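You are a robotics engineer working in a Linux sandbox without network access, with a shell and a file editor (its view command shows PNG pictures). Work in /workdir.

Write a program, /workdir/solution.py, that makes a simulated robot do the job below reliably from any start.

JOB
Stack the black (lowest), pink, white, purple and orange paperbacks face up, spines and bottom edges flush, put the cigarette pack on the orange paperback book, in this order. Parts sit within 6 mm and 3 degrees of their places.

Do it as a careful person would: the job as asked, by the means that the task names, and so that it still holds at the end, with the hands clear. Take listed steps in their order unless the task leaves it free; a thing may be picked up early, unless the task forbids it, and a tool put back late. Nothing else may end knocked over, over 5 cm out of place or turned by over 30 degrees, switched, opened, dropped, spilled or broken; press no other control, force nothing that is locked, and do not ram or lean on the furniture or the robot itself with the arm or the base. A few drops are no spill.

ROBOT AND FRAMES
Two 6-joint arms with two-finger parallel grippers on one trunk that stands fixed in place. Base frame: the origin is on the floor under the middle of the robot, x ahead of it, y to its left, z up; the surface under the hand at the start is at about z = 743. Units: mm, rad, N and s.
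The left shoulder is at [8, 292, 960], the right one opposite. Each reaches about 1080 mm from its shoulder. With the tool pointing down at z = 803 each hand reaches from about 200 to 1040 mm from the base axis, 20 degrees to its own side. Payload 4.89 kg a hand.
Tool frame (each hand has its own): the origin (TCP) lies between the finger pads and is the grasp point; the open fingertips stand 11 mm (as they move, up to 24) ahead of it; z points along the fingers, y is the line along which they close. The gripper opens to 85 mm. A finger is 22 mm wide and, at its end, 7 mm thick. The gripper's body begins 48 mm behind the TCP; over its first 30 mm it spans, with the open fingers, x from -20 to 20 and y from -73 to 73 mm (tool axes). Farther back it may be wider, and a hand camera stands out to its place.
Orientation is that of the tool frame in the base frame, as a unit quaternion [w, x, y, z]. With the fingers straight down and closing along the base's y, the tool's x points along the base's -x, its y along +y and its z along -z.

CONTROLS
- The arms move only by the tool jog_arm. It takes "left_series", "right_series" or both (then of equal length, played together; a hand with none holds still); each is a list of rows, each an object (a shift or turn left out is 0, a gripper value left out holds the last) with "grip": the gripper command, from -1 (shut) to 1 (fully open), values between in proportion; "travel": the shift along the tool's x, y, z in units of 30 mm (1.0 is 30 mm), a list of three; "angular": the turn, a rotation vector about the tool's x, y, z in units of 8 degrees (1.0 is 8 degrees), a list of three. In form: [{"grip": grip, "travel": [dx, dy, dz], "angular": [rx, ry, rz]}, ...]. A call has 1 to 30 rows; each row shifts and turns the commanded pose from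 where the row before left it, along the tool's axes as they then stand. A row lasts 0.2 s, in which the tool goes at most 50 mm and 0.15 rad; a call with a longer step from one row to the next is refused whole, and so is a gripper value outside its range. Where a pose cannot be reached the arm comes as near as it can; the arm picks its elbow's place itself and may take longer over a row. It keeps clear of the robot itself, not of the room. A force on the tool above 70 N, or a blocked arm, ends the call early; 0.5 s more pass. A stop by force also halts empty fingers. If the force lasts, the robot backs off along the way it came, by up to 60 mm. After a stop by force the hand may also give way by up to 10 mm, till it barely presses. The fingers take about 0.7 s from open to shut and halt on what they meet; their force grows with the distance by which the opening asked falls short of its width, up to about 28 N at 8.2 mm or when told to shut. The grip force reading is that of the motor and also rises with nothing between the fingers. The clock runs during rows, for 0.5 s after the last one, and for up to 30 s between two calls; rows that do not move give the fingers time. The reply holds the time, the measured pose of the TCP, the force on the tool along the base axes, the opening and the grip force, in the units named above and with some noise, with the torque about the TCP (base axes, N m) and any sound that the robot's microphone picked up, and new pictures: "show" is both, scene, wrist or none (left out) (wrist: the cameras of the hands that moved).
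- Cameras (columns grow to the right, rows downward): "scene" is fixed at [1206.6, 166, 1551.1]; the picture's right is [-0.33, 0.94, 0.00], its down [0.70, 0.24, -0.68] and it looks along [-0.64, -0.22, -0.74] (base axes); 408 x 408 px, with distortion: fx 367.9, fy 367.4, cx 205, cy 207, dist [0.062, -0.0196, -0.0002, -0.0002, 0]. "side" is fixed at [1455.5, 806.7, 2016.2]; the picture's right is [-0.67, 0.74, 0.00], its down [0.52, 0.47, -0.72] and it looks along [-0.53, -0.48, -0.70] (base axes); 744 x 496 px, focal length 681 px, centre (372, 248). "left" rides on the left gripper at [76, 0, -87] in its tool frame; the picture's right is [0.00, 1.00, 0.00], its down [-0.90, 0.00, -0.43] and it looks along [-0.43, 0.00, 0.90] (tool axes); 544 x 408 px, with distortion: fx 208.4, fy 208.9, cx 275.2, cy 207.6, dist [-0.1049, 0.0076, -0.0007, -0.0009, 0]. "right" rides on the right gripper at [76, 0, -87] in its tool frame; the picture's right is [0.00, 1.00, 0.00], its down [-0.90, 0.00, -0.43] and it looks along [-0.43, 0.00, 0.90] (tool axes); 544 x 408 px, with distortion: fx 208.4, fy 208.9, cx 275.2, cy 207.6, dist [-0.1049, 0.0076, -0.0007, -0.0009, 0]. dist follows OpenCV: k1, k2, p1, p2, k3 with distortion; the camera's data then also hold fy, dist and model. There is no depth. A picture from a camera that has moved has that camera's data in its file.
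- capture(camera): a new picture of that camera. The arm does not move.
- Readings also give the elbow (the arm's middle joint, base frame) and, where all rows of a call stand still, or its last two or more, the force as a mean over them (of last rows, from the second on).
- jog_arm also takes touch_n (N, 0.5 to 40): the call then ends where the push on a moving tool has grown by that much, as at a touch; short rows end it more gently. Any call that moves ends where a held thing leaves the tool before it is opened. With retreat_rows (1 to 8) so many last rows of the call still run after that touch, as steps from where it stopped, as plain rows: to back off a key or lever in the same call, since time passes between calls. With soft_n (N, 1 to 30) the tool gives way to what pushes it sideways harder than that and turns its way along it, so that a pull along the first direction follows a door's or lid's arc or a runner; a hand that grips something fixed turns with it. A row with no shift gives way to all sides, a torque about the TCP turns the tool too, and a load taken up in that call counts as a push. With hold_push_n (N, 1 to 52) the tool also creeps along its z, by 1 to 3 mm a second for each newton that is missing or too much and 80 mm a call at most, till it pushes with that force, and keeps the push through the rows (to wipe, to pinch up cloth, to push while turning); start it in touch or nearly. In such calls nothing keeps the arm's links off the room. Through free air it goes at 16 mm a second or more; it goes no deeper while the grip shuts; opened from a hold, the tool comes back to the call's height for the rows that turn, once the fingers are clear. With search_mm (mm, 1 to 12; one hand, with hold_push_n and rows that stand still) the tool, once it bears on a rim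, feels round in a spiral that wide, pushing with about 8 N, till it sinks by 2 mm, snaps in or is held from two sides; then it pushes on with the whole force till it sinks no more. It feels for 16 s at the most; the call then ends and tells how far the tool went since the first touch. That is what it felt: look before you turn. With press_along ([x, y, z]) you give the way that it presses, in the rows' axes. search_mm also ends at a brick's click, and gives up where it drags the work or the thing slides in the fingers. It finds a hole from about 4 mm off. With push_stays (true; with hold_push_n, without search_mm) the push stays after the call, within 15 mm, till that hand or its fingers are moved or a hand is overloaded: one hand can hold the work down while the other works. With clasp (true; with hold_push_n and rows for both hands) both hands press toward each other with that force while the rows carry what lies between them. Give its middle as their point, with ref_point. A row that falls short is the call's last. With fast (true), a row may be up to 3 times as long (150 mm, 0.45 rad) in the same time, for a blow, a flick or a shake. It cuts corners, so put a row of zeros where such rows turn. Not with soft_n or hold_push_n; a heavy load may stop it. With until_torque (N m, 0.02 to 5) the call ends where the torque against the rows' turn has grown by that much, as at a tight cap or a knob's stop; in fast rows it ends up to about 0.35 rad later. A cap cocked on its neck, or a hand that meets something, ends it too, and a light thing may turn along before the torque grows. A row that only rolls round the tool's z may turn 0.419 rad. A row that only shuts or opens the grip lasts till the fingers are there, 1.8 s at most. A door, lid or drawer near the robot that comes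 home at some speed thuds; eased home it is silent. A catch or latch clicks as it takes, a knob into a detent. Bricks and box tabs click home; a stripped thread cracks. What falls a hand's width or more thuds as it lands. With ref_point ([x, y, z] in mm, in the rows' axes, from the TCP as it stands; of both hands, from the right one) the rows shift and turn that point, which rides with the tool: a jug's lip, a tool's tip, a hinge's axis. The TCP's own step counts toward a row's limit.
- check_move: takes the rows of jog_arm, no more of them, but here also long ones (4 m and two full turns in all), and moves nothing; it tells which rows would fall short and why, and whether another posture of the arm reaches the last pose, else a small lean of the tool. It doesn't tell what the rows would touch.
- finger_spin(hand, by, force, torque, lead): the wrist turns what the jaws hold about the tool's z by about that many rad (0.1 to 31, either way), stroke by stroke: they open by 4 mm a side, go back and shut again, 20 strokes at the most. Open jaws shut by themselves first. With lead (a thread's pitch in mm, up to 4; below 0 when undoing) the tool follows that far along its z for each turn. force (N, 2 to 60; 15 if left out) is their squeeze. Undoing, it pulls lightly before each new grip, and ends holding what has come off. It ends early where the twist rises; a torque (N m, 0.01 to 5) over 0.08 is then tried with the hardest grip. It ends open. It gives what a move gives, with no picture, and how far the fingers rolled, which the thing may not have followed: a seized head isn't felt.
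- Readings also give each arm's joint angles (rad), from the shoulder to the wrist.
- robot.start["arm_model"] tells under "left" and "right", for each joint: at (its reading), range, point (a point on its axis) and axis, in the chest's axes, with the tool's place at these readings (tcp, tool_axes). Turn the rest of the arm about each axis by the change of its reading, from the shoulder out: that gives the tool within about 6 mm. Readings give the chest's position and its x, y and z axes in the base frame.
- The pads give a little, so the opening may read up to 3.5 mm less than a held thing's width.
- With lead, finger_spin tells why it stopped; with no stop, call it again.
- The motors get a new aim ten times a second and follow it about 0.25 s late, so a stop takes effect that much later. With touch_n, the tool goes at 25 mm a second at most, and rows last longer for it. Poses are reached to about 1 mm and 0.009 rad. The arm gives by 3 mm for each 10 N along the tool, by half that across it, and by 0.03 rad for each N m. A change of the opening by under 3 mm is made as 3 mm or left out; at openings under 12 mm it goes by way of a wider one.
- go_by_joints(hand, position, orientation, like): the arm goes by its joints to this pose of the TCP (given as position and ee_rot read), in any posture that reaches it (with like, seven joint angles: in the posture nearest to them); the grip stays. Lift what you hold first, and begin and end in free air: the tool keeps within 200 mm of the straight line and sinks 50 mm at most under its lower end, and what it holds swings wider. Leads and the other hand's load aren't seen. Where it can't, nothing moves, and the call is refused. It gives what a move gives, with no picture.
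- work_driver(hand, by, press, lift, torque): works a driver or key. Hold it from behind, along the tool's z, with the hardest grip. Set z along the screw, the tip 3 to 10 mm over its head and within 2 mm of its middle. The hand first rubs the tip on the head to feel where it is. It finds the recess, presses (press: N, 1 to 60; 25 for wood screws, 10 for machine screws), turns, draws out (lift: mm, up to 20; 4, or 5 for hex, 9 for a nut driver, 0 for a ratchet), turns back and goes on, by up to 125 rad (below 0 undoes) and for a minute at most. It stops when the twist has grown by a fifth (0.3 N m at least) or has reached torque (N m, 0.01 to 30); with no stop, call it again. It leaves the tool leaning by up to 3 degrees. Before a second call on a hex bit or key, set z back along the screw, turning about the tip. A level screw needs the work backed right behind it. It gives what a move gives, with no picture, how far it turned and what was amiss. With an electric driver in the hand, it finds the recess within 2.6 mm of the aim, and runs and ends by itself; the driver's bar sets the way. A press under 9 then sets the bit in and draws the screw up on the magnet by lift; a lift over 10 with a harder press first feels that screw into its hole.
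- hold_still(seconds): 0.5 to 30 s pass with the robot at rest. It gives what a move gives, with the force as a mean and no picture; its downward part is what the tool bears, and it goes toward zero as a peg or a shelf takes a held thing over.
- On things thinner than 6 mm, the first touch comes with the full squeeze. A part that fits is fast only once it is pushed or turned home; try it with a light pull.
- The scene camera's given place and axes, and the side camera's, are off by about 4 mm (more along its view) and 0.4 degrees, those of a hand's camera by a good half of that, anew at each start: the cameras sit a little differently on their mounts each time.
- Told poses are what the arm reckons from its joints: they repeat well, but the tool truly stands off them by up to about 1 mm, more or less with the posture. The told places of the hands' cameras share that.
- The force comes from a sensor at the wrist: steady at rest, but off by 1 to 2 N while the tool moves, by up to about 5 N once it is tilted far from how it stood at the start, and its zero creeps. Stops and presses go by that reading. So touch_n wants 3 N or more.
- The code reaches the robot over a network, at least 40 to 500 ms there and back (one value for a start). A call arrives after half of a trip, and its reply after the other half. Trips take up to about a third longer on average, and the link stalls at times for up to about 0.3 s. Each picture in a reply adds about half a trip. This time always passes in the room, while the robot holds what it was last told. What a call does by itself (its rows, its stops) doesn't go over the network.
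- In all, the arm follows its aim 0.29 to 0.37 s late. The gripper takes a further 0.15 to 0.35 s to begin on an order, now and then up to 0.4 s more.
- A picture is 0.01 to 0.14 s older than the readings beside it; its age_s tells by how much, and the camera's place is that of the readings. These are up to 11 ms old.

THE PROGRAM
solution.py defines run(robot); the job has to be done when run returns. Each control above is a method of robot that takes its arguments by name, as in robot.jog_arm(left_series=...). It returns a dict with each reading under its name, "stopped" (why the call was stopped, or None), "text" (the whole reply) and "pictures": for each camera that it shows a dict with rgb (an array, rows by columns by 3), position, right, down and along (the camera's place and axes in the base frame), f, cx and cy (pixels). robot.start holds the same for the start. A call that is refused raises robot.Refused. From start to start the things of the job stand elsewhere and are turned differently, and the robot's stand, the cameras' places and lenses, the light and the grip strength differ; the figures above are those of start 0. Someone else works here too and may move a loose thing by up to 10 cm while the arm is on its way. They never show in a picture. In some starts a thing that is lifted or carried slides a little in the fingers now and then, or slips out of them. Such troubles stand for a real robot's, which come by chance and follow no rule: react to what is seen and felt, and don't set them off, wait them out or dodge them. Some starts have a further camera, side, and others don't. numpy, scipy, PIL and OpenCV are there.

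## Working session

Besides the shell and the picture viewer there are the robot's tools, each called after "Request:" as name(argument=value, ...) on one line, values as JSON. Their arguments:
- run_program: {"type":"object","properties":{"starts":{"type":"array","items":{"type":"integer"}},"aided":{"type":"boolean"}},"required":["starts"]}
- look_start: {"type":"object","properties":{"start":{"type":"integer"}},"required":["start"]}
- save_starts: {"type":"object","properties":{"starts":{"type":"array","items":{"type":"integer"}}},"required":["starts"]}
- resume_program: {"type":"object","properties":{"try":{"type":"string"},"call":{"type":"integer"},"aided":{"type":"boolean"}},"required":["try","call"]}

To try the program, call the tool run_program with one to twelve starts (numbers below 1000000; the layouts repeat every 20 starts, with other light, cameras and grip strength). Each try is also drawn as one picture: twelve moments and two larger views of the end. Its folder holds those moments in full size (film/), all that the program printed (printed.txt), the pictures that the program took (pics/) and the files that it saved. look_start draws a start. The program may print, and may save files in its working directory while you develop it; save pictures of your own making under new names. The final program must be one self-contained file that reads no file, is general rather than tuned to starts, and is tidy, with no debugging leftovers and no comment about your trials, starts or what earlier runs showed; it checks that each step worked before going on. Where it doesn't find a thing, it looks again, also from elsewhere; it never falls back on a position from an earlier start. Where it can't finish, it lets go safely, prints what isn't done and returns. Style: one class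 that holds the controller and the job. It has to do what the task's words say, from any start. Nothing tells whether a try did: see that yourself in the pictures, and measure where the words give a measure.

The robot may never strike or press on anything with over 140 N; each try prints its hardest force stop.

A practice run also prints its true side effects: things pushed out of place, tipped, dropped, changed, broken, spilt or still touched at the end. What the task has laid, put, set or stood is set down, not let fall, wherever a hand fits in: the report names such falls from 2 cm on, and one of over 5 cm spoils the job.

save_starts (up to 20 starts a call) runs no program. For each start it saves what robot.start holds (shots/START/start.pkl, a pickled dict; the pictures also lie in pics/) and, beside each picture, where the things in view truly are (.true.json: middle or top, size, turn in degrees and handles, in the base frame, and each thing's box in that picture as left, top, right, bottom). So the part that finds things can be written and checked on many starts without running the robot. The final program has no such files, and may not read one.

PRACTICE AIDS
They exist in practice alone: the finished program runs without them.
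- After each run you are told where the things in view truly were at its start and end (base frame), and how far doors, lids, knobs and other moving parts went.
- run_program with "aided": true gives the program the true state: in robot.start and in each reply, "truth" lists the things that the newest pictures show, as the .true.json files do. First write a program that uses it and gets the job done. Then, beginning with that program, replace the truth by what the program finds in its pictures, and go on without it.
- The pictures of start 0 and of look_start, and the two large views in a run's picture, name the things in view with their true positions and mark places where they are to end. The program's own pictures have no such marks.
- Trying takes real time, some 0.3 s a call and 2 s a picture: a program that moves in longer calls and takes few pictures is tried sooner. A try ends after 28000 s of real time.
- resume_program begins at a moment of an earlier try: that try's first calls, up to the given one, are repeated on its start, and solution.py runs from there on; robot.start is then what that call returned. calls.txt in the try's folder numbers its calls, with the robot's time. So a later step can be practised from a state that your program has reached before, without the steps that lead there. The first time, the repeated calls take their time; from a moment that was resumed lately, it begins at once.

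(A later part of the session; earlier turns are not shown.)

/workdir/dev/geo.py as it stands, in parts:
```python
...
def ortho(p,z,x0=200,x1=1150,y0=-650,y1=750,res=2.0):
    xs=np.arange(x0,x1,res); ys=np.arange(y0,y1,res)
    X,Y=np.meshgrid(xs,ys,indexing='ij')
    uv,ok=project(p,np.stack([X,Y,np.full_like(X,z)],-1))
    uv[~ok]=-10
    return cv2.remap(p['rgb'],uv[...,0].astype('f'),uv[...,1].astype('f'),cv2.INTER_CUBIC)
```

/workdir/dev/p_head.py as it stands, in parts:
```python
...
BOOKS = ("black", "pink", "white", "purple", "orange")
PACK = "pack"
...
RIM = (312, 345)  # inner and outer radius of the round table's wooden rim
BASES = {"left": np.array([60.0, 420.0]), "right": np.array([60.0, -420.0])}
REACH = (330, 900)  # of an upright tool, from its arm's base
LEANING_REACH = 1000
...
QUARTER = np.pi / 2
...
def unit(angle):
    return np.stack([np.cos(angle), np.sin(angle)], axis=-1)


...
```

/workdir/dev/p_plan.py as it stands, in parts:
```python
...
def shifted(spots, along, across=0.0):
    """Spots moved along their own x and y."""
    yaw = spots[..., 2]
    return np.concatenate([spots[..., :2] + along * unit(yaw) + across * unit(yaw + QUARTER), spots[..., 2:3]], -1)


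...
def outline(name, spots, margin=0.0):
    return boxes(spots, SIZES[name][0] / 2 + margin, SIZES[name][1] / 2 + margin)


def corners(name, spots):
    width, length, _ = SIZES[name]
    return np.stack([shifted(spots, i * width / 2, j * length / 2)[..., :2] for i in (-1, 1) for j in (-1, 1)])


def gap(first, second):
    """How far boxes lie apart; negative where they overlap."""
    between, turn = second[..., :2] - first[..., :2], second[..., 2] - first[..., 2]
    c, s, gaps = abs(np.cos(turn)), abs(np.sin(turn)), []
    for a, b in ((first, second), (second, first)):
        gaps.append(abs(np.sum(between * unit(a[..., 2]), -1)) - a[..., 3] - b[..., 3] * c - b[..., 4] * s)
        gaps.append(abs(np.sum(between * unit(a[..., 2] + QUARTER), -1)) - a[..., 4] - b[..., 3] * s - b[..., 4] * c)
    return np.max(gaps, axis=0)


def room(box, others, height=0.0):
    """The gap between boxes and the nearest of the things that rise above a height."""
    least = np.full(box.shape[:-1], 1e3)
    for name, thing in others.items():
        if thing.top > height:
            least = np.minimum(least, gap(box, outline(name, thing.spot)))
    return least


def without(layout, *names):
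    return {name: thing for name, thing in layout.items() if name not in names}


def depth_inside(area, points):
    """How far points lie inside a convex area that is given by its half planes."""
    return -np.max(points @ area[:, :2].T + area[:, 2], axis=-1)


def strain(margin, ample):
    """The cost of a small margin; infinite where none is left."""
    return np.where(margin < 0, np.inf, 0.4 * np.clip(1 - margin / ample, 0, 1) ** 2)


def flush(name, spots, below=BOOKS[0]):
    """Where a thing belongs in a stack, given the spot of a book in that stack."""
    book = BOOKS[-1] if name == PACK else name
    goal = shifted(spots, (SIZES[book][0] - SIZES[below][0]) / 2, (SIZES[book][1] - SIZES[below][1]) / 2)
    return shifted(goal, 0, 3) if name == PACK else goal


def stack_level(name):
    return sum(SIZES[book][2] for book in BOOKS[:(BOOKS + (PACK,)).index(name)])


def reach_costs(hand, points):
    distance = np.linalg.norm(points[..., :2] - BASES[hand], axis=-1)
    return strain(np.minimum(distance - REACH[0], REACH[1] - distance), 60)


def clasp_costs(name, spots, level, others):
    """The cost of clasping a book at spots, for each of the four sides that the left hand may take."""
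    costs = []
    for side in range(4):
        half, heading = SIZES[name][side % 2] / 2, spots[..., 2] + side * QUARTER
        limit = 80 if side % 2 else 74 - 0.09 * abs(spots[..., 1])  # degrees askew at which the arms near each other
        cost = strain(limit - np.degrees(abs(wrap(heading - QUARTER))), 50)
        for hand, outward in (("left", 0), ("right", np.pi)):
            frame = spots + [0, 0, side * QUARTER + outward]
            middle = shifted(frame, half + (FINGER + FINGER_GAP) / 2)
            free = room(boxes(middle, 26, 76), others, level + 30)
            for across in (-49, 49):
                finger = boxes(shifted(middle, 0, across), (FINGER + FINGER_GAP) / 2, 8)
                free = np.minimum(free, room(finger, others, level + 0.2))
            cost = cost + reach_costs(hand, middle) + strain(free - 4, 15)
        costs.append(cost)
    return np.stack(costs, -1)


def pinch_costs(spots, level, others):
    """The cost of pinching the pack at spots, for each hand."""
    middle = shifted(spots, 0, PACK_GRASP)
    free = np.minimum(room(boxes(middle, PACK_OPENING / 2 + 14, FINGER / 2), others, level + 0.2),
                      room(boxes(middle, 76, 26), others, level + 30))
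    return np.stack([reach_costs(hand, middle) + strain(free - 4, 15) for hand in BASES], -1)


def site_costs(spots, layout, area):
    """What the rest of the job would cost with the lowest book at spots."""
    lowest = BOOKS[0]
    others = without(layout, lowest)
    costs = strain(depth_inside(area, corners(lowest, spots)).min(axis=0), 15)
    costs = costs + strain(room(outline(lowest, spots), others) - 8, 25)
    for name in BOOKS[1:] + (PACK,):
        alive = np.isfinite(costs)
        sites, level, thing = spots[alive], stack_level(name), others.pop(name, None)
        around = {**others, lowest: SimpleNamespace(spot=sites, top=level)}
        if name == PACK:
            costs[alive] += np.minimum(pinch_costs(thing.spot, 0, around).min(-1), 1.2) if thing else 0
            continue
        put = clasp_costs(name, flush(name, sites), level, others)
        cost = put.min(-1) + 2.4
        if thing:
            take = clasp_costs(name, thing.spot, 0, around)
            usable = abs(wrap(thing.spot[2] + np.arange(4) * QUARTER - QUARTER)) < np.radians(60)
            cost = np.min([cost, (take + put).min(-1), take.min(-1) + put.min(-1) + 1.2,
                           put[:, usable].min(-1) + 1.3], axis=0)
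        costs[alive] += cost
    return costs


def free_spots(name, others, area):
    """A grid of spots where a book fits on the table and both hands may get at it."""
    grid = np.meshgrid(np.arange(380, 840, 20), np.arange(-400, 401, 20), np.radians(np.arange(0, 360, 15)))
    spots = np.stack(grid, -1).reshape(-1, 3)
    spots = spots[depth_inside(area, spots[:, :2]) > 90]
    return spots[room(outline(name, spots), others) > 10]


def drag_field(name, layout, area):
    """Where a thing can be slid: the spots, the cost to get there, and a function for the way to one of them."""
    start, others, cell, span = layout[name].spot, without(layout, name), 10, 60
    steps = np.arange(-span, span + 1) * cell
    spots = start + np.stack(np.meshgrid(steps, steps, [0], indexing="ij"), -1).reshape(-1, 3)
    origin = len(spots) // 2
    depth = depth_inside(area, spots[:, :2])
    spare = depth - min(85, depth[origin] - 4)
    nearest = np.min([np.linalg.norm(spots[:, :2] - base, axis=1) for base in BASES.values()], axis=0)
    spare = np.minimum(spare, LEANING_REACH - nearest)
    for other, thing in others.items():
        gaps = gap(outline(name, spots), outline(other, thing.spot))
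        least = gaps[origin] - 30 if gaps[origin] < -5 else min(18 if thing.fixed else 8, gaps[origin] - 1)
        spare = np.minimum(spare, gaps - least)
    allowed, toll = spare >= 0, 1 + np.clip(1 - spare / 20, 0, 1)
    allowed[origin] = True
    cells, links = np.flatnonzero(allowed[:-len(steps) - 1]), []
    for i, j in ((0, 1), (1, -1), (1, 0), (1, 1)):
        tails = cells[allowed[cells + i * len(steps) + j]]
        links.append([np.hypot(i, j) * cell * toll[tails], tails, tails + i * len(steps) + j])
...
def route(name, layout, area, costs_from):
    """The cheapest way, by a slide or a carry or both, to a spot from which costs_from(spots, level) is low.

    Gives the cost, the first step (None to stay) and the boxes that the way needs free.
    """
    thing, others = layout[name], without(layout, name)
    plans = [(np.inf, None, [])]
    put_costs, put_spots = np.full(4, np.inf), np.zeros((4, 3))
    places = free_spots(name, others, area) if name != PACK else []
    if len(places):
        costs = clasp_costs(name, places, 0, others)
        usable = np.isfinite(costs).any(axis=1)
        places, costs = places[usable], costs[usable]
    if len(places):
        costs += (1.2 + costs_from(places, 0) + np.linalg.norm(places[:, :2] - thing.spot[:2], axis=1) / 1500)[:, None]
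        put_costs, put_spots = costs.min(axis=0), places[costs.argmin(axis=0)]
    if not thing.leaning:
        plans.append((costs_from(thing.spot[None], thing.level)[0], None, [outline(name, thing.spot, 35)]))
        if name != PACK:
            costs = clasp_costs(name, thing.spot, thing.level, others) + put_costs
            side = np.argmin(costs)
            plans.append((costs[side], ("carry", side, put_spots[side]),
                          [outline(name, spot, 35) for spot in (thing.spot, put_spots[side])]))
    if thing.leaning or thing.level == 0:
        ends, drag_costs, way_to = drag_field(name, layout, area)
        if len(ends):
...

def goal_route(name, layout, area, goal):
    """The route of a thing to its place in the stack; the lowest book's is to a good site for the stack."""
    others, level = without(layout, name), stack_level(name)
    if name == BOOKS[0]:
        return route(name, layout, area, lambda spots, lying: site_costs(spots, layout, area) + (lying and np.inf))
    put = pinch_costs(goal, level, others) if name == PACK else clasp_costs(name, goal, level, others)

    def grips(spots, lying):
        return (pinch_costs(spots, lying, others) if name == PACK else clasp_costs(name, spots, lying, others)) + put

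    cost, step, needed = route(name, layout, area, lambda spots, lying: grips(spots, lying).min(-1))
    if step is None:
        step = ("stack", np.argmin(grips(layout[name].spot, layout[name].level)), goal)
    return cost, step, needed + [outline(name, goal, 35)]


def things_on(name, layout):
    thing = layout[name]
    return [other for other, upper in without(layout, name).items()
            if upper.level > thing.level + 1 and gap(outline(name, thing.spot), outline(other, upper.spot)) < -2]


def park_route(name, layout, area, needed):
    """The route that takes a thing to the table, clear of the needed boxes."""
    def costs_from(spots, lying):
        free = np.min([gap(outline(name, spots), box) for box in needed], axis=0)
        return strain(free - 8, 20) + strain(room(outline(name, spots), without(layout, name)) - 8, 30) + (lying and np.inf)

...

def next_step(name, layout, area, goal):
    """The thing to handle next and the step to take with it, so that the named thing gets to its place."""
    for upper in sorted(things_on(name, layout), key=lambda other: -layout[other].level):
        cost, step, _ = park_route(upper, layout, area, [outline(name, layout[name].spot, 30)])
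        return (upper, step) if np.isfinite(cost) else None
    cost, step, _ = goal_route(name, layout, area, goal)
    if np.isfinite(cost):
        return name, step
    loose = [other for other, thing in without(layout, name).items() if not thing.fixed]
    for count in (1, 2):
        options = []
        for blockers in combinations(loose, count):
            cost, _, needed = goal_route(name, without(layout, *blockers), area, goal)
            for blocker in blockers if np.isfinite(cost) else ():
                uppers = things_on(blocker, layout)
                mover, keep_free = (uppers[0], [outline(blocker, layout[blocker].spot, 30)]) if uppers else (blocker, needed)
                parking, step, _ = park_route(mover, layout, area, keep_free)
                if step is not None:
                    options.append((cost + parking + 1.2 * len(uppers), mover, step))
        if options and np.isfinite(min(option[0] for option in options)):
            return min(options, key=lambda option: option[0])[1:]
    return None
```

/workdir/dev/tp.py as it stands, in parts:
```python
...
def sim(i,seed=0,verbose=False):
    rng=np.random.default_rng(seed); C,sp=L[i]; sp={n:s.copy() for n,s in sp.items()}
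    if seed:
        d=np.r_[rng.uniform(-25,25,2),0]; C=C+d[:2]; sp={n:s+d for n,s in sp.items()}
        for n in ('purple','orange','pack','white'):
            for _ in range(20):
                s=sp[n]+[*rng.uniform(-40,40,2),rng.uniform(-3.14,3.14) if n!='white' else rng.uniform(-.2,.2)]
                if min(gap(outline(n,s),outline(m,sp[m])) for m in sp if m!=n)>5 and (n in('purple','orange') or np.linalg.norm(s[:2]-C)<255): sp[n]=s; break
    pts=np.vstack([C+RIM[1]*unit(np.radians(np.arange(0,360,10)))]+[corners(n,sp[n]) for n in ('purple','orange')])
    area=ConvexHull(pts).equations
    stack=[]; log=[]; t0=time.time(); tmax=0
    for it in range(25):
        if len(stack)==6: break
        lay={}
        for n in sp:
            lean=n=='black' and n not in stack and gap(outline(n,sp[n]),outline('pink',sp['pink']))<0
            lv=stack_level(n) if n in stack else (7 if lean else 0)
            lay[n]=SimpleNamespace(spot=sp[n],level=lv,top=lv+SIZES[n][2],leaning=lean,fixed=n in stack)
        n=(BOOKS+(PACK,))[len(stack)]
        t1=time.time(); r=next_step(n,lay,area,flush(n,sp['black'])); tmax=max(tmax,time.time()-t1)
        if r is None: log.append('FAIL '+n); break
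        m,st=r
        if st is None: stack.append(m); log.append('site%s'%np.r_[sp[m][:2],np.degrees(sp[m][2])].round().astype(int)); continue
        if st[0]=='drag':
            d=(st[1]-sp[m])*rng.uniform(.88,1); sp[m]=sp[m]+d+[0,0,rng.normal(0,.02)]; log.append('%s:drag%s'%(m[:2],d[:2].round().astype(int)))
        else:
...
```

View /workdir/dev/m.png

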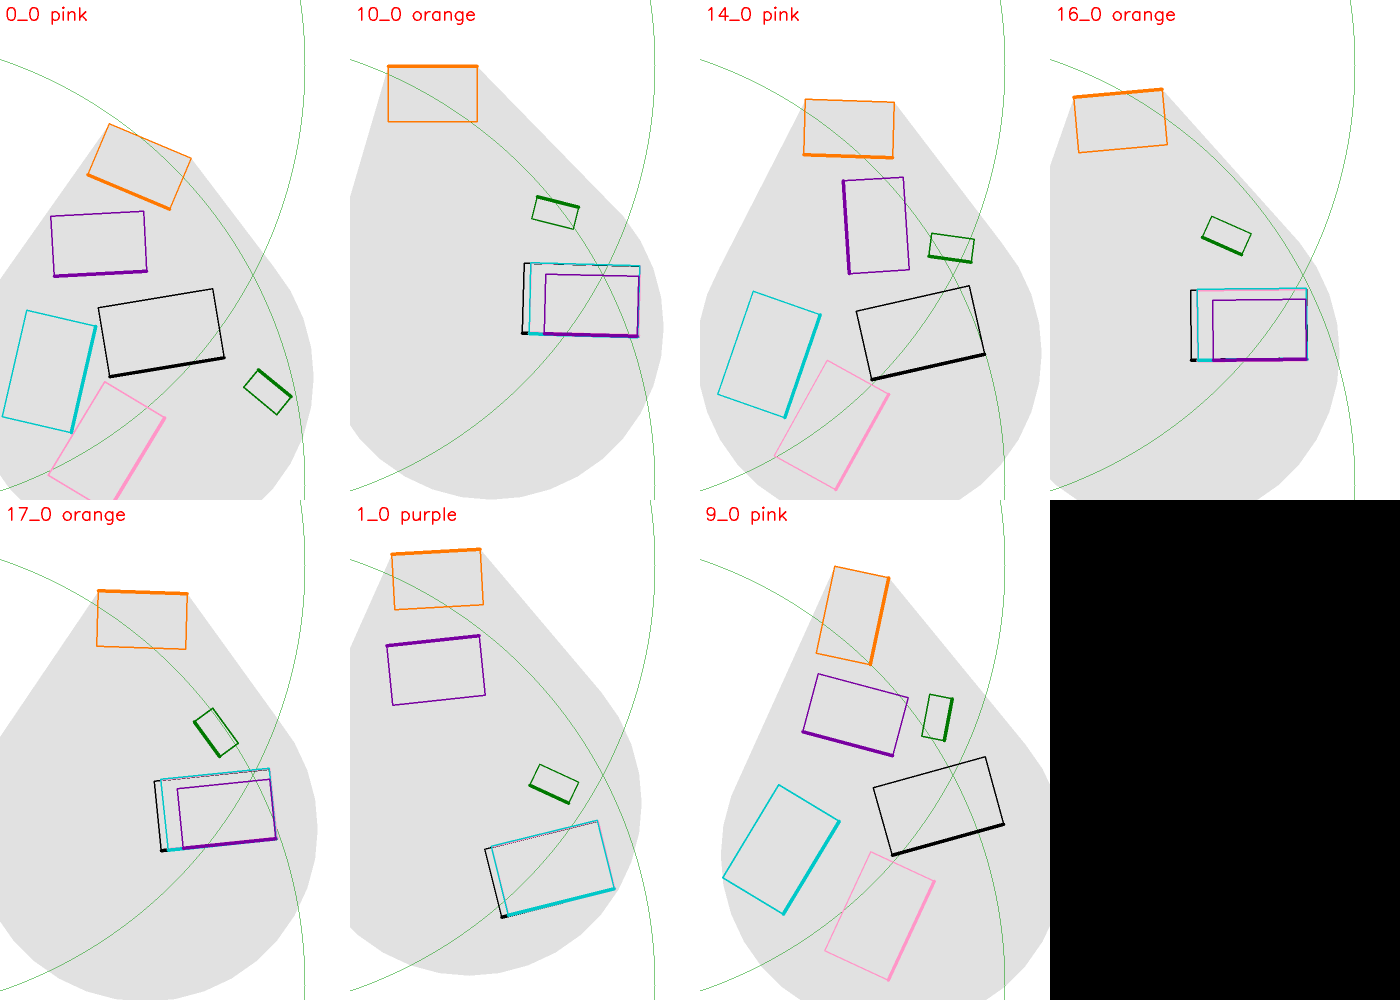

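```bash
cd /workdir && python3 - <<'E'
s=open('dev/p_plan.py').read()
old=s[s.index('def site_costs'):s.index('def free_spots')]
s=s.replace(old,'')
new='''def site_judge(layout, area):
    """A function that tells what the rest of the job would cost with the lowest book at given spots."""
    lowest, slides = BOOKS[0], {}
    rest = without(layout, lowest)
    for name in BOOKS[1:]:
        if name in rest:
            ends, costs, _ = drag_field(name, rest, area)
            costs = costs[:, None] + clasp_costs(name, ends, 0, without(rest, name))
            picks = [np.argsort(side)[:min(np.isfinite(side).sum(), 300):6] for side in costs.T]
            slides[name] = [(ends[pick], side[pick]) for pick, side in zip(picks, costs.T)]
            rest = without(rest, name)
    apart = abs(np.arange(4) - np.arange(4)[:, None])
    regrips = 1.3 * np.minimum(apart, 4 - apart)

    def judge(spots, lying):
        others = without(layout, lowest)
        costs = strain(depth_inside(area, corners(lowest, spots)).min(axis=0), 15) + (lying and np.inf)
        costs += strain(room(outline(lowest, spots), others) - 8, 25)
        for name in BOOKS[1:] + (PACK,):
            alive = np.isfinite(costs)
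            sites, level, thing = spots[alive], stack_level(name), others.pop(name, None)
            around = {**others, lowest: SimpleNamespace(spot=sites, top=level)}
            if name == PACK:
                costs[alive] += np.minimum(pinch_costs(thing.spot, 0, around).min(-1), 1.5) if thing else 0.7
                continue
            take = clasp_costs(name, thing.spot, 0, around) if thing else np.full((len(sites), 4), 1.5)
            for side, (ends, slide_costs) in enumerate(slides.get(name, ())):
                stack = outline(lowest, sites)[:, None]
                free = np.minimum(gap(stack, outline(name, ends)) - 45, gap(stack, outline(name, (ends + thing.spot) / 2)) - 20)
                take[:, side] = np.minimum(take[:, side], np.min(slide_costs + strain(free, 1), axis=1, initial=np.inf))
            put = clasp_costs(name, flush(name, sites), level, others)
            costs[alive] += (take[:, :, None] + regrips + put[:, None, :]).min(axis=(1, 2), initial=np.inf)
        return costs

    return judge


'''
s=s.replace('def goal_route(',new+'def goal_route(')
s=s.replace("lambda spots, lying: site_costs(spots, layout, area) + (lying and np.inf))","site_judge(layout, area))")
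old=s[s.index("    if len(places):\n        costs += (1.2"):s.index("    if not thing.leaning:\n")]
s=s.replace(old,'''    if len(places):
        carry = costs + 1.2 + np.linalg.norm(places[:, :2] - thing.spot[:2], axis=1)[:, None] / 1500
        onward = costs_from(places, 0)
        onward = np.minimum(onward, (costs + (carry + onward[:, None]).min(axis=0)).min(axis=1))
        costs = carry + onward[:, None]
        put_costs, put_spots = costs.min(axis=0), places[costs.argmin(axis=0)]
''')
old=s[s.index("def next_step"):]
s=s.replace(old,'''def next_step(name, layout, area, goal):
    """The thing to handle next and the step to take with it, so that the named thing gets to its place."""
    for upper in sorted(things_on(name, layout), key=lambda other: -layout[other].level):
        cost, step, _ = park_route(upper, layout, area, [outline(name, layout[name].spot, 30)])
        return (upper, step) if np.isfinite(cost) else None
    cost, step, _ = goal_route(name, layout, area, goal)
    best = (cost, name, step)
    loose = [other for other, thing in without(layout, name).items() if not thing.fixed]
    for blockers in [*combinations(loose[::-1], 1), *combinations(loose, 2)]:
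        if np.isfinite(best[0]) and (len(blockers) > 1 or name != BOOKS[0] or step is None):
            break
        cost, _, needed = goal_route(name, without(layout, *blockers), area, goal)
        for blocker in blockers if cost + 1 < best[0] else ():
            uppers = things_on(blocker, layout)
            mover, keep_free = (uppers[0], [outline(blocker, layout[blocker].spot, 30)]) if uppers else (blocker, needed)
            parking, first, _ = park_route(mover, layout, area, keep_free)
            total = cost + parking + 1.5 * (len(uppers) + len(blockers) - 1)
            if first is not None and total < best[0]:
                best = (total, mover, first)
    return best[1:] if np.isfinite(best[0]) else None
''')
open('dev/p_plan.py','w').write(s)
E
rm -f /tmp/fail_*; (python3 dev/tp.py 0 0 1 2 3 4 5 6 7 8 9 > /tmp/a.txt &  python3 dev/tp.py 0 10 11 12 13 14 15 16 17 18 19 > /tmp/b.txt; wait; cat /tmp/a.txt /tmp/b.txt)
```

```text
0 0 OK 9 36s/8s pu:C0(2>45) bl:drag[ 53 159] bl:drag[ 20 137] bl:C0(9>45) site[721 -19 135] pi:S3(-31>-45) wh:S3(-13>-45) pu:S0(45>45) or:S0(-22>45) pa:S1
1 0 OK 9 38s/9s pa:drag[-48 201] bl:drag[ 71 186] bl:drag[39 98] bl:C3(-75>44) site[681 -19 225] pi:S3(-26>44) wh:S3(-19>44) pu:S2(5>-45) or:S2(3>-45) pa:S0
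2 0 OK 11 35s/8s pa:drag[-67 134] bl:drag[186 168] pi:C3(-22>60) bl:drag[-76   0] bl:C0(19>45) site[740 -41 135] pi:S3(60>-45) wh:S3(-14>-45) pu:S0(-12>45) or:drag[-39 -79] or:S3(35>-45) pa:S0
3 0 OK 9 25s/7s pa:drag[-67 134] bl:drag[115 186] bl:drag[68 68] site[801  10  92] pi:S0(50>1) wh:S0(60>1) pu:S0(0>1) or:drag[-49 -79] or:S0(35>1) pa:S0
4 0 OK 10 30s/7s pa:drag[-105  124] bl:drag[177 186] bl:drag[20 39] bl:C0(-1>60) site[ 781 -119  150] pi:S3(-42>-29) wh:S3(-22>-29) pu:C1(-4>45) pu:S0(-45>60) or:S0(-18>60) pa:S1
5 0 OK 9 18s/6s pa:drag[-19 172] bl:drag[ 71 150] bl:drag[ 39 156] site[801  14  94] pi:S0(53>3) wh:S0(62>3) pu:S0(-14>3) or:drag[-69 -69] or:S0(-7>3) pa:S0
6 0 OK 14 34s/7s bl:drag[201  67] pi:drag[27 27] wh:drag[-68  39] pi:C3(-37>60) bl:drag[-142  151] site[812  -9  90] pi:C3(60>-45) pi:S0(45>0) wh:S0(63>0) pu:S0(0>0) or:drag[-110 -156] or:C1(-4>45) or:S0(-45>0) pa:drag[-95  19] pa:S0
7 0 OK 10 21s/6s pa:drag[-10 163] bl:drag[ 97 133] bl:drag[ 68 137] site[823  33  83] pi:S0(42>-7) wh:S0(67>-7) pu:S0(4>-7) or:drag[ -98 -108] or:C3(34>-60) or:S0(29>-7) pa:S0
8 0 OK 9 36s/8s pa:drag[-143  153] bl:drag[124 150] bl:drag[20 20] bl:C0(27>45) site[761   1 135] pi:S3(-13>-45) wh:S3(-22>-45) pu:S0(-3>45) or:S3(0>-45) pa:S0
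9 0 FAIL 5 27s/8s pa:drag[-48  67] bl:drag[ 44 186] bl:drag[  0 117] site[827 -62 106] pu:C0(12>-14) FAIL pink
9 9.5
10 0 OK 13 47s/8s pa:drag[-105  -57] or:C2(0>-14) bl:drag[205 108] pa:drag[-105   19] bl:drag[  0 123] bl:C0(-3>60) site[760 -60 150] pi:S3(-42>-29) wh:S3(-26>-29) pu:drag[-10  30] pu:C1(-7>45) pu:S0(-45>60) or:S3(75>-29) pa:S1
11 0 OK 14 35s/8s pa:drag[-77 124] bl:drag[186 177] bl:drag[-29  78] bl:C0(10>29) site[ 821 -119  120] pi:C3(-29>-45) pi:S0(45>29) wh:drag[ 0 88] wh:S0(66>29) pu:C3(36>-45) pu:S0(45>29) or:C1(29>59) or:S0(-30>29) pa:drag[-29   0] pa:S1
12 0 OK 10 25s/6s pa:drag[-201    0] bl:drag[124 177] bl:drag[10 29] bl:C0(24>60) site[801 -59 150] pi:S3(-16>-29) wh:S3(-14>-29) pu:S0(-12>60) or:C1(-17>59) or:S0(-30>60) pa:S1
13 0 FAIL 17 123s/25s wh:C3(-31>0) bl:drag[-142    0] bl:drag[-147  205] pi:drag[ 95 -95] pu:C3(-3>0) pi:drag[88 20] pu:C3(0>14) or:drag[-68 -39] or:drag[138 -49] or:drag[ -18 -110] or:C2(-12>14) pu:drag[29 29] or:drag[ 57 -48] pu:drag[10 30] wh:C3(0>-29) wh:drag[39 48] pu:drag[ 27 -36] FAIL black
14 0 OK 14 31s/8s pa:drag[-19  48] bl:drag[177  53] pi:C3(-29>-14) bl:drag[-124  152] site[ 733 -183  102] or:C0(-2>0) pi:C3(-14>-60) pi:S0(29>12) wh:C3(-19>-45) wh:S0(45>12) pu:C1(4>45) pu:S0(-45>12) or:S0(0>12) pa:drag[-57 -38] pa:S1
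15 0 OK 12 36s/9s bl:drag[201 172] pi:C3(-27>44) bl:drag[-166  -20] bl:C0(12>60) site[761 -79 150] pi:S3(44>-29) wh:S3(-24>-29) pu:C2(2>-29) pu:S3(60>-29) or:drag[-20 -59] or:S3(-8>-29) pa:drag[-53  71] pa:S0
16 0 OK 10 25s/6s pa:drag[-124  201] bl:drag[142 186] bl:drag[29 49] bl:C0(0>45) site[741 -59 135] pi:S3(-39>-45) wh:S0(49>45) pu:S0(-17>45) or:C2(4>-29) or:S3(60>-45) pa:S1
17 0 OK 9 18s/5s bl:drag[182 182] bl:C0(5>60) bl:C3(-29>44) site[ 740 -100  225] pi:S3(-34>44) wh:S3(-21>44) pu:C0(4>45) pu:S3(-45>44) or:S2(-2>-45) pa:S0
18 0 OK 10 20s/5s bl:drag[ 57 201] bl:drag[62 88] bl:C0(12>-30) site[760 -20  60] pi:C3(-26>-60) pi:S0(29>-30) wh:S0(67>-30) pu:S0(-9>-30) or:drag[-29 -48] or:S1(-67>59) pa:S0
19 0 OK 7 9s/5s bl:drag[182 172] site[765 -68  97] pi:S0(57>6) wh:S0(73>6) pu:S0(12>6) or:drag[-66 -66] or:S0(-20>6) pa:S1
9 11.6
```

```bash
cd /workdir && python3 - <<'E'
s=open('dev/p_plan.py').read()
s=s.replace('''def gap(first, second):
    """How far boxes lie apart; negative where they overlap."""
    between, turn = second[..., :2] - first[..., :2], second[..., 2] - first[..., 2]
    c, s, gaps = abs(np.cos(turn)), abs(np.sin(turn)), []
    for a, b in ((first, second), (second, first)):
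        gaps.append(abs(np.sum(between * unit(a[..., 2]), -1)) - a[..., 3] - b[..., 3] * c - b[..., 4] * s)
        gaps.append(abs(np.sum(between * unit(a[..., 2] + QUARTER), -1)) - a[..., 4] - b[..., 3] * s - b[..., 4] * c)
    return np.max(gaps, axis=0)
''','''def gap(first, second):
    """How far boxes lie apart; negative where they overlap."""
    (x1, y1, yaw1, a1, b1), (x2, y2, yaw2, a2, b2) = (np.moveaxis(box, -1, 0).astype(np.float32) for box in (first, second))
    c1, s1, c2, s2, dx, dy = np.cos(yaw1), np.sin(yaw1), np.cos(yaw2), np.sin(yaw2), x2 - x1, y2 - y1
    c, s = abs(c1 * c2 + s1 * s2), abs(c1 * s2 - s1 * c2)
    return np.maximum(
        np.maximum(abs(dx * c1 + dy * s1) - a1 - a2 * c - b2 * s, abs(dy * c1 - dx * s1) - b1 - a2 * s - b2 * c),
        np.maximum(abs(dx * c2 + dy * s2) - a2 - a1 * c - b1 * s, abs(dy * c2 - dx * s2) - b2 - a1 * s - b1 * c))
''')
s=s.replace('''    for name, thing in others.items():
        if thing.top > height:
            least = np.minimum(least, gap(box, outline(name, thing.spot)))''','''    for thing in others.values():
        if thing.top > height:
            least = np.minimum(least, gap(box, thing.box))''')
s=s.replace('''    for other, thing in others.items():
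        gaps = gap(outline(name, spots), outline(other, thing.spot))''','''    for thing in others.values():
        gaps = gap(outline(name, spots), thing.box)''')
s=s.replace("SimpleNamespace(spot=sites, top=level)","SimpleNamespace(box=outline(lowest, sites), top=level)")
s=s.replace("gap(outline(name, thing.spot), outline(other, upper.spot))","gap(thing.box, upper.box)")
s=s.replace("reach_costs(hand, middle) + strain(free - 4, 15)\n        costs.append","reach_costs(hand, shifted(frame, half + 24)) + strain(free - 4, 15)\n        costs.append")
s=s.replace("def strain(",'''def work_area(table, layout):
    """The round table and, as far as books lie on it, the long table that adjoins it, as half planes."""
    points = [table + RIM[1] * unit(np.radians(np.arange(0, 360, 10)))]
    for name, thing in layout.items():
        if np.linalg.norm(thing.spot[:2] - table) > RIM[1]:
            points += [corners(name, thing.spot), [[table[0] + RIM[1], 0.75 * thing.spot[1] + 0.25 * table[1]]]]
    return ConvexHull(np.vstack(points)).equations


def strain(''',1)
open('dev/p_plan.py','w').write(s)
h=open('dev/p_head.py').read().replace("REACH = (330, 900)","REACH = (330, 910)"); open('dev/p_head.py','w').write(h)
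t=open('dev/tp.py').read()
t=t.replace("area=ConvexHull(pts).equations","area=work_area(C,{n:SimpleNamespace(spot=s) for n,s in sp.items()})").replace("SimpleNamespace(spot=sp[n],","SimpleNamespace(spot=sp[n],box=outline(n,sp[n]),")
open('dev/tp.py','w').write(t)
E
cat > dev/both.sh <<'E'
#!/bin/bash
rm -f /tmp/fail_*; export OMP_NUM_THREADS=1 OPENBLAS_NUM_THREADS=1
python3 /workdir/dev/tp.py $1 0 1 2 3 4 5 6 7 8 9 > /tmp/a.txt &  python3 /workdir/dev/tp.py $1 10 11 12 13 14 15 16 17 18 19 > /tmp/b.txt; wait; cat /tmp/a.txt /tmp/b.txt
E
chmod +x dev/both.sh; dev/both.sh 0
```

```text
0 0 OK 9 11s/3s pu:C0(2>45) bl:drag[ 53 159] bl:drag[ 20 137] bl:C0(9>45) site[721 -19 135] pi:S3(-31>-45) wh:S3(-13>-45) pu:S0(45>45) or:S0(-22>45) pa:S1
1 0 OK 9 14s/3s pa:drag[  0 201] bl:drag[ 71 186] bl:drag[39 98] bl:C3(-75>44) site[681 -19 225] pi:S3(-26>44) wh:S3(-19>44) pu:S2(5>-45) or:S2(3>-45) pa:S0
2 0 OK 14 18s/3s pa:drag[48 86] pu:drag[115 115] bl:drag[ 39 205] pu:drag[10 29] bl:drag[-38 113] bl:C3(-73>14) site[820   0 195] pi:S3(-22>14) wh:S3(-14>14) pu:drag[-39 -79] pu:C0(-11>29) pu:S3(-60>14) or:drag[-29 -77] or:S3(36>14) pa:S0
3 0 OK 8 10s/3s bl:drag[191 143] pa:drag[ 27 168] bl:C0(0>45) site[740  80 135] pi:S3(-39>-45) wh:S3(-29>-45) pu:S0(0>45) or:S3(-54>-45) pa:S0
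4 0 OK 12 10s/3s pa:drag[-38 163] bl:drag[186 186] bl:drag[ 39 166] site[820 -32  89] pi:drag[29 10] pi:S0(49>-1) wh:drag[ 0 88] wh:S0(67>-1) pu:C1(-4>45) pu:S0(-45>-1) or:S0(-18>-1) pa:drag[-71 -27] pa:S1
5 0 OK 9 7s/2s pa:drag[  0 163] bl:drag[ 71 150] bl:drag[ 49 147] site[811   4  94] pi:S0(53>3) wh:S0(62>3) pu:S0(-14>3) or:drag[-49 -59] or:S0(-7>3) pa:S0
6 0 OK 15 15s/3s pa:drag[57 77] bl:drag[186  62] wh:drag[-68 -20] bl:drag[29 29] pi:C3(-37>60) bl:drag[-147  127] site[821  -9  93] pi:C3(60>-45) pi:S0(45>3) wh:S0(63>3) pu:S0(0>3) or:drag[ -88 -133] or:C1(-4>59) or:S0(-30>3) pa:drag[-130    0] pa:S0
7 0 OK 10 7s/2s pa:drag[  0 163] bl:drag[ 97 133] bl:drag[ 78 137] site[833  33  83] pi:S0(42>-7) wh:S0(67>-7) pu:S0(4>-7) or:drag[ -79 -118] or:C3(34>-60) or:S0(29>-7) pa:S0
8 0 OK 9 11s/3s pa:drag[ 29 115] bl:drag[124  97] bl:drag[ 10 -10] bl:C0(27>45) site[741   1 135] pi:S3(-13>-45) wh:S3(-22>-45) pu:S0(-3>45) or:S3(0>-45) pa:S0
9 0 OK 10 11s/2s pa:drag[-10  77] bl:drag[ 44 186] bl:drag[ 10 108] pi:drag[-48 -48] bl:C0(15>60) site[800 -81 150] pi:S3(-23>-29) wh:S3(-31>-29) pu:S0(12>60) or:S3(-11>-29) pa:S0
10 10.5
10 0 OK 10 14s/3s pu:C1(-6>-45) bl:drag[186 168] bl:drag[20 20] bl:C0(-1>-45) site[601  21  45] pi:S0(47>-45) wh:S0(63>-45) pu:S1(-45>45) or:C2(0>30) or:S1(-59>45) pa:S1
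11 0 OK 13 16s/3s pa:drag[-124  201] pu:C3(36>0) bl:drag[ 78 205] bl:drag[48 57] bl:C0(11>60) bl:C3(-29>44) site[760 -80 225] pi:S3(-29>44) wh:drag[ 58 -19] wh:S3(-23>44) pu:S3(0>44) or:C1(29>-59) or:S2(30>-45) pa:S0
12 0 OK 10 13s/3s pu:C0(-12>15) bl:drag[  9 177] bl:drag[-20 147] bl:drag[ 0 19] site[646 -13 116] pi:S3(-16>-64) wh:S3(-14>-64) pu:S0(15>25) or:C1(-17>59) or:S0(-30>25) pa:S1
13 0 OK 21 32s/6s wh:C3(-31>0) bl:drag[-142    0] bl:drag[-147  205] pi:drag[ 95 -95] pu:C3(-3>0) pi:drag[88 20] pu:C3(0>14) or:drag[ 194 -106] or:drag[ 59 -39] wh:C3(0>0) bl:C3(-77>30) site[600 -19 210] pi:drag[-192  -38] pi:drag[-105   38] pi:S3(-26>30) wh:S3(0>30) pu:S3(14>30) or:drag[-170  -36] or:drag[-38 -19] or:S2(-12>-59) pa:drag[-89  40] pa:S0
14 0 OK 17 16s/3s pa:drag[ 0 57] bl:drag[ 80 186] bl:drag[147   0] pi:C3(-29>-14) bl:drag[-161   19] site[ 746 -184  100] or:drag[205 -78] pi:C3(-14>-60) pi:S0(29>10) wh:C3(-19>-45) wh:S0(45>10) pu:drag[-18  -9] pu:C1(6>45) pu:S0(-45>10) or:drag[-100  -30] or:S0(-3>10) pa:drag[-58 -58] pa:S1
15 0 OK 11 12s/4s bl:drag[201 172] pi:C3(-27>44) bl:drag[-147  -29] bl:C0(12>60) site[761 -79 150] pi:S3(44>-29) wh:S3(-24>-29) pu:C2(2>-29) pu:S3(60>-29) or:S3(-8>-29) pa:drag[-55  73] pa:S0
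16 0 OK 11 8s/3s pa:drag[-48 201] bl:drag[ 80 150] bl:drag[ 78 117] site[748 -99  91] pi:C3(-39>-45) pi:S0(45>0) wh:S0(49>0) pu:S0(-17>0) or:C2(4>30) or:C1(-59>59) or:S0(-30>0) pa:S1
17 0 OK 8 5s/2s bl:drag[182 153] bl:C0(5>60) site[ 780 -120  150] pi:S3(-34>-29) wh:S3(-21>-29) pu:S0(4>60) or:C2(-2>-29) or:S3(60>-29) pa:S1
18 0 OK 9 8s/2s bl:drag[ 57 201] bl:drag[62 88] bl:C0(12>-30) site[780 -20  60] pi:C3(-26>-60) pi:S0(29>-30) wh:S0(67>-30) pu:S0(-9>-30) or:S1(-67>59) pa:S0
19 0 OK 7 3s/2s bl:drag[191 172] site[774 -68  97] pi:S0(57>6) wh:S0(73>6) pu:S0(12>6) or:drag[-47 -57] or:S0(-20>6) pa:S1
10 11.7
```

```bash
cd /workdir && rm -f /tmp/fail_* && export OMP_NUM_THREADS=1 OPENBLAS_NUM_THREADS=1 && (nohup sh -c 'for s in 1 2 3 4 5; do python3 dev/tp.py $s; done' > /tmp/stress.txt 2>&1 &) ; cat dev/p_plan.py | sed -n 1,400p | grep -n "" | sed -n 125,290p
```

```text
125:    origin = len(spots) // 2
126:    depth = depth_inside(area, spots[:, :2])
127:    spare = depth - min(85, depth[origin] - 4)
128:    nearest = np.min([np.linalg.norm(spots[:, :2] - base, axis=1) for base in BASES.values()], axis=0)
129:    spare = np.minimum(spare, LEANING_REACH - nearest)
130:    for thing in others.values():
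131:        gaps = gap(outline(name, spots), thing.box)
132:        least = gaps[origin] - 30 if gaps[origin] < -5 else min(18 if thing.fixed else 8, gaps[origin] - 1)
133:        spare = np.minimum(spare, gaps - least)
134:    allowed, toll = spare >= 0, 1 + np.clip(1 - spare / 20, 0, 1)
135:    allowed[origin] = True
136:    cells, links = np.flatnonzero(allowed[:-len(steps) - 1]), []
137:    for i, j in ((0, 1), (1, -1), (1, 0), (1, 1)):
138:        tails = cells[allowed[cells + i * len(steps) + j]]
139:        links.append([np.hypot(i, j) * cell * toll[tails], tails, tails + i * len(steps) + j])
140:    weights, tails, heads = np.hstack(links)
141:    graph = coo_matrix((weights, (tails.astype(int), heads.astype(int))), shape=(len(spots),) * 2)
142:    lengths, parents = dijkstra(graph, directed=False, indices=origin, return_predecessors=True)
143:    goals = np.flatnonzero(np.isfinite(lengths) & (lengths > 25) & (room(outline(name, spots), others) > 8))
144:
145:    def way_to(goal):
146:        """The way's spots, and the farthest of them that one straight slide reaches."""
147:        way = [goals[goal]]
148:        while way[0] != origin:
149:            way.insert(0, parents[way[0]])
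150:        straight = spots[way[1]]
151:        for end in spots[way[2:22]]:
152:            line = np.rint(np.linspace(0, end[:2] - start[:2], 40) / cell).astype(int) + span
153:            if spare[line @ [len(steps), 1]].min() > -3:
154:                straight = end
155:        return spots[way], straight
156:
157:    return spots[goals], 1 + lengths[goals] / 300, way_to
158:
159:
160:def route(name, layout, area, costs_from):
161:    """The cheapest way, by a slide or a carry or both, to a spot from which costs_from(spots, level) is low.
162:
163:    Gives the cost, the first step (None to stay) and the boxes that the way needs free.
164:    """
165:    thing, others = layout[name], without(layout, name)
166:    plans = [(np.inf, None, [])]
167:    put_costs, put_spots = np.full(4, np.inf), np.zeros((4, 3))
168:    places = free_spots(name, others, area) if name != PACK else []
169:    if len(places):
170:        costs = clasp_costs(name, places, 0, others)
171:        usable = np.isfinite(costs).any(axis=1)
172:        places, costs = places[usable], costs[usable]
173:    if len(places):
174:        carry = costs + 1.2 + np.linalg.norm(places[:, :2] - thing.spot[:2], axis=1)[:, None] / 1500
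175:        onward = costs_from(places, 0)
176:        onward = np.minimum(onward, (costs + (carry + onward[:, None]).min(axis=0)).min(axis=1))
177:        costs = carry + onward[:, None]
178:        put_costs, put_spots = costs.min(axis=0), places[costs.argmin(axis=0)]
179:    if not thing.leaning:
180:        plans.append((costs_from(thing.spot[None], thing.level)[0], None, [outline(name, thing.spot, 35)]))
181:        if name != PACK:
182:            costs = clasp_costs(name, thing.spot, thing.level, others) + put_costs
183:            side = np.argmin(costs)
184:            plans.append((costs[side], ("carry", side, put_spots[side]),
185:                          [outline(name, spot, 35) for spot in (thing.spot, put_spots[side])]))
186:    if thing.leaning or thing.level == 0:
187:        ends, drag_costs, way_to = drag_field(name, layout, area)
188:        if len(ends):
189:            onward = clasp_costs(name, ends, 0, others) + put_costs if name != PACK else np.full((len(ends), 4), np.inf)
190:            costs = np.column_stack([onward, costs_from(ends, 0)]) + drag_costs[:, None]
191:            end, side = np.unravel_index(np.argmin(costs), costs.shape)
192:            way, straight = way_to(end)
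193:            stops = [ends[end], *put_spots[side:side + 1]]
194:            plans.append((costs[end, side], ("drag", straight),
195:                          [*outline(name, way, 5), *(outline(name, spot, 35) for spot in stops)]))
196:    return min(plans, key=lambda plan: plan[0])
197:
198:
199:def site_judge(layout, area):
200:    """A function that tells what the rest of the job would cost with the lowest book at given spots."""
201:    lowest, slides = BOOKS[0], {}
202:    rest = without(layout, lowest)
203:    for name in BOOKS[1:]:
204:        if name in rest:
205:            ends, costs, _ = drag_field(name, rest, area)
206:            costs = costs[:, None] + clasp_costs(name, ends, 0, without(rest, name))
207:            picks = [np.argsort(side)[:min(np.isfinite(side).sum(), 300):6] for side in costs.T]
208:            slides[name] = [(ends[pick], side[pick]) for pick, side in zip(picks, costs.T)]
209:            rest = without(rest, name)
210:    apart = abs(np.arange(4) - np.arange(4)[:, None])
211:    regrips = 1.3 * np.minimum(apart, 4 - apart)
212:
213:    def judge(spots, lying):
214:        others = without(layout, lowest)
215:        costs = strain(depth_inside(area, corners(lowest, spots)).min(axis=0), 15) + (lying and np.inf)
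216:        costs += strain(room(outline(lowest, spots), others) - 8, 25)
217:        for name in BOOKS[1:] + (PACK,):
218:            alive = np.isfinite(costs)
219:            sites, level, thing = spots[alive], stack_level(name), others.pop(name, None)
220:            around = {**others, lowest: SimpleNamespace(box=outline(lowest, sites), top=level)}
221:            if name == PACK:
222:                costs[alive] += np.minimum(pinch_costs(thing.spot, 0, around).min(-1), 1.5) if thing else 0.7
223:                continue
224:            take = clasp_costs(name, thing.spot, 0, around) if thing else np.full((len(sites), 4), 1.5)
225:            for side, (ends, slide_costs) in enumerate(slides.get(name, ())):
226:                stack = outline(lowest, sites)[:, None]
227:                free = np.minimum(gap(stack, outline(name, ends)) - 45, gap(stack, outline(name, (ends + thing.spot) / 2)) - 20)
228:                take[:, side] = np.minimum(take[:, side], np.min(slide_costs + strain(free, 1), axis=1, initial=np.inf))
229:            put = clasp_costs(name, flush(name, sites), level, others)
230:            costs[alive] += (take[:, :, None] + regrips + put[:, None, :]).min(axis=(1, 2), initial=np.inf)
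231:        return costs
232:
233:    return judge
234:
235:
236:def goal_route(name, layout, area, goal):
237:    """The route of a thing to its place in the stack; the lowest book's is to a good site for the stack."""
238:    others, level = without(layout, name), stack_level(name)
239:    if name == BOOKS[0]:
240:        return route(name, layout, area, site_judge(layout, area))
241:    put = pinch_costs(goal, level, others) if name == PACK else clasp_costs(name, goal, level, others)
242:
243:    def grips(spots, lying):
244:        return (pinch_costs(spots, lying, others) if name == PACK else clasp_costs(name, spots, lying, others)) + put
245:
246:    cost, step, needed = route(name, layout, area, lambda spots, lying: grips(spots, lying).min(-1))
247:    if step is None:
248:        step = ("stack", np.argmin(grips(layout[name].spot, layout[name].level)), goal)
249:    return cost, step, needed + [outline(name, goal, 35)]
250:
251:
252:def things_on(name, layout):
253:    thing = layout[name]
254:    return [other for other, upper in without(layout, name).items()
255:            if upper.level > thing.level + 1 and gap(thing.box, upper.box) < -2]
256:
257:
258:def park_route(name, layout, area, needed):
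259:    """The route that takes a thing to the table, clear of the needed boxes."""
260:    def costs_from(spots, lying):
261:        free = np.min([gap(outline(name, spots), box) for box in needed], axis=0)
262:        return strain(free - 8, 20) + strain(room(outline(name, spots), without(layout, name)) - 8, 30) + (lying and np.inf)
263:
264:    return route(name, layout, area, costs_from)
265:
266:
267:def next_step(name, layout, area, goal):
268:    """The thing to handle next and the step to take with it, so that the named thing gets to its place."""
269:    for upper in sorted(things_on(name, layout), key=lambda other: -layout[other].level):
270:        cost, step, _ = park_route(upper, layout, area, [outline(name, layout[name].spot, 30)])
271:        return (upper, step) if np.isfinite(cost) else None
272:    cost, step, _ = goal_route(name, layout, area, goal)
273:    best = (cost, name, step)
274:    loose = [other for other, thing in without(layout, name).items() if not thing.fixed]
275:    for blockers in [*combinations(loose[::-1], 1), *combinations(loose, 2)]:
276:        if np.isfinite(best[0]) and (len(blockers) > 1 or name != BOOKS[0] or step is None):
277:            break
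278:        cost, _, needed = goal_route(name, without(layout, *blockers), area, goal)
279:        for blocker in blockers if cost + 1 < best[0] else ():
280:            uppers = things_on(blocker, layout)
281:            mover, keep_free = (uppers[0], [outline(blocker, layout[blocker].spot, 30)]) if uppers else (blocker, needed)
282:            parking, first, _ = park_route(mover, layout, area, keep_free)
283:            total = cost + parking + 1.5 * (len(uppers) + len(blockers) - 1)
284:            if first is not None and total < best[0]:
285:                best = (total, mover, first)
286:    return best[1:] if np.isfinite(best[0]) else None
```

```bash
cd /workdir && python3 - <<'E'
import pickle,numpy as np,cv2,sys
sys.path.insert(0,'dev'); from geo import ortho
L=pickle.load(open('dev/layouts.pkl','rb'))
out=[]
for z in (778,873):
    A=[]
    for i in range(20):
        s=pickle.load(open(f'shots/{i}/start.pkl','rb')); C=L[i][0]
        for c in ('scene','side'):
            if c in s['pictures']:
                o=ortho(s['pictures'][c],z,C[0]-400,C[0]+600,C[1]+200,C[1]+1000,1.6).astype('f'); o[o.sum(2)==0]=np.nan; A.append(o)
    m=np.nan_to_num(np.nanmedian(A,0)); m=np.clip(m*1.3,0,255).astype('u1')[...,::-1].copy()
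    for y in range(200,1000,100): cv2.line(m,(int((y-200)/1.6),0),(int((y-200)/1.6),625),(255,255,255),1); cv2.putText(m,str(y),(int((y-200)/1.6)+2,12),0,.4,(0,255,255))
    for x in range(-400,600,100): cv2.line(m,(0,int((x+400)/1.6)),(500,int((x+400)/1.6)),(255,255,255),1); cv2.putText(m,str(x),(2,int((x+400)/1.6)-2),0,.4,(0,255,255))
    out.append(m)
cv2.imwrite('dev/m.png',np.hstack(out))
E
cat /tmp/stress.txt | cut -c1-400
```

```text
(no output)
```

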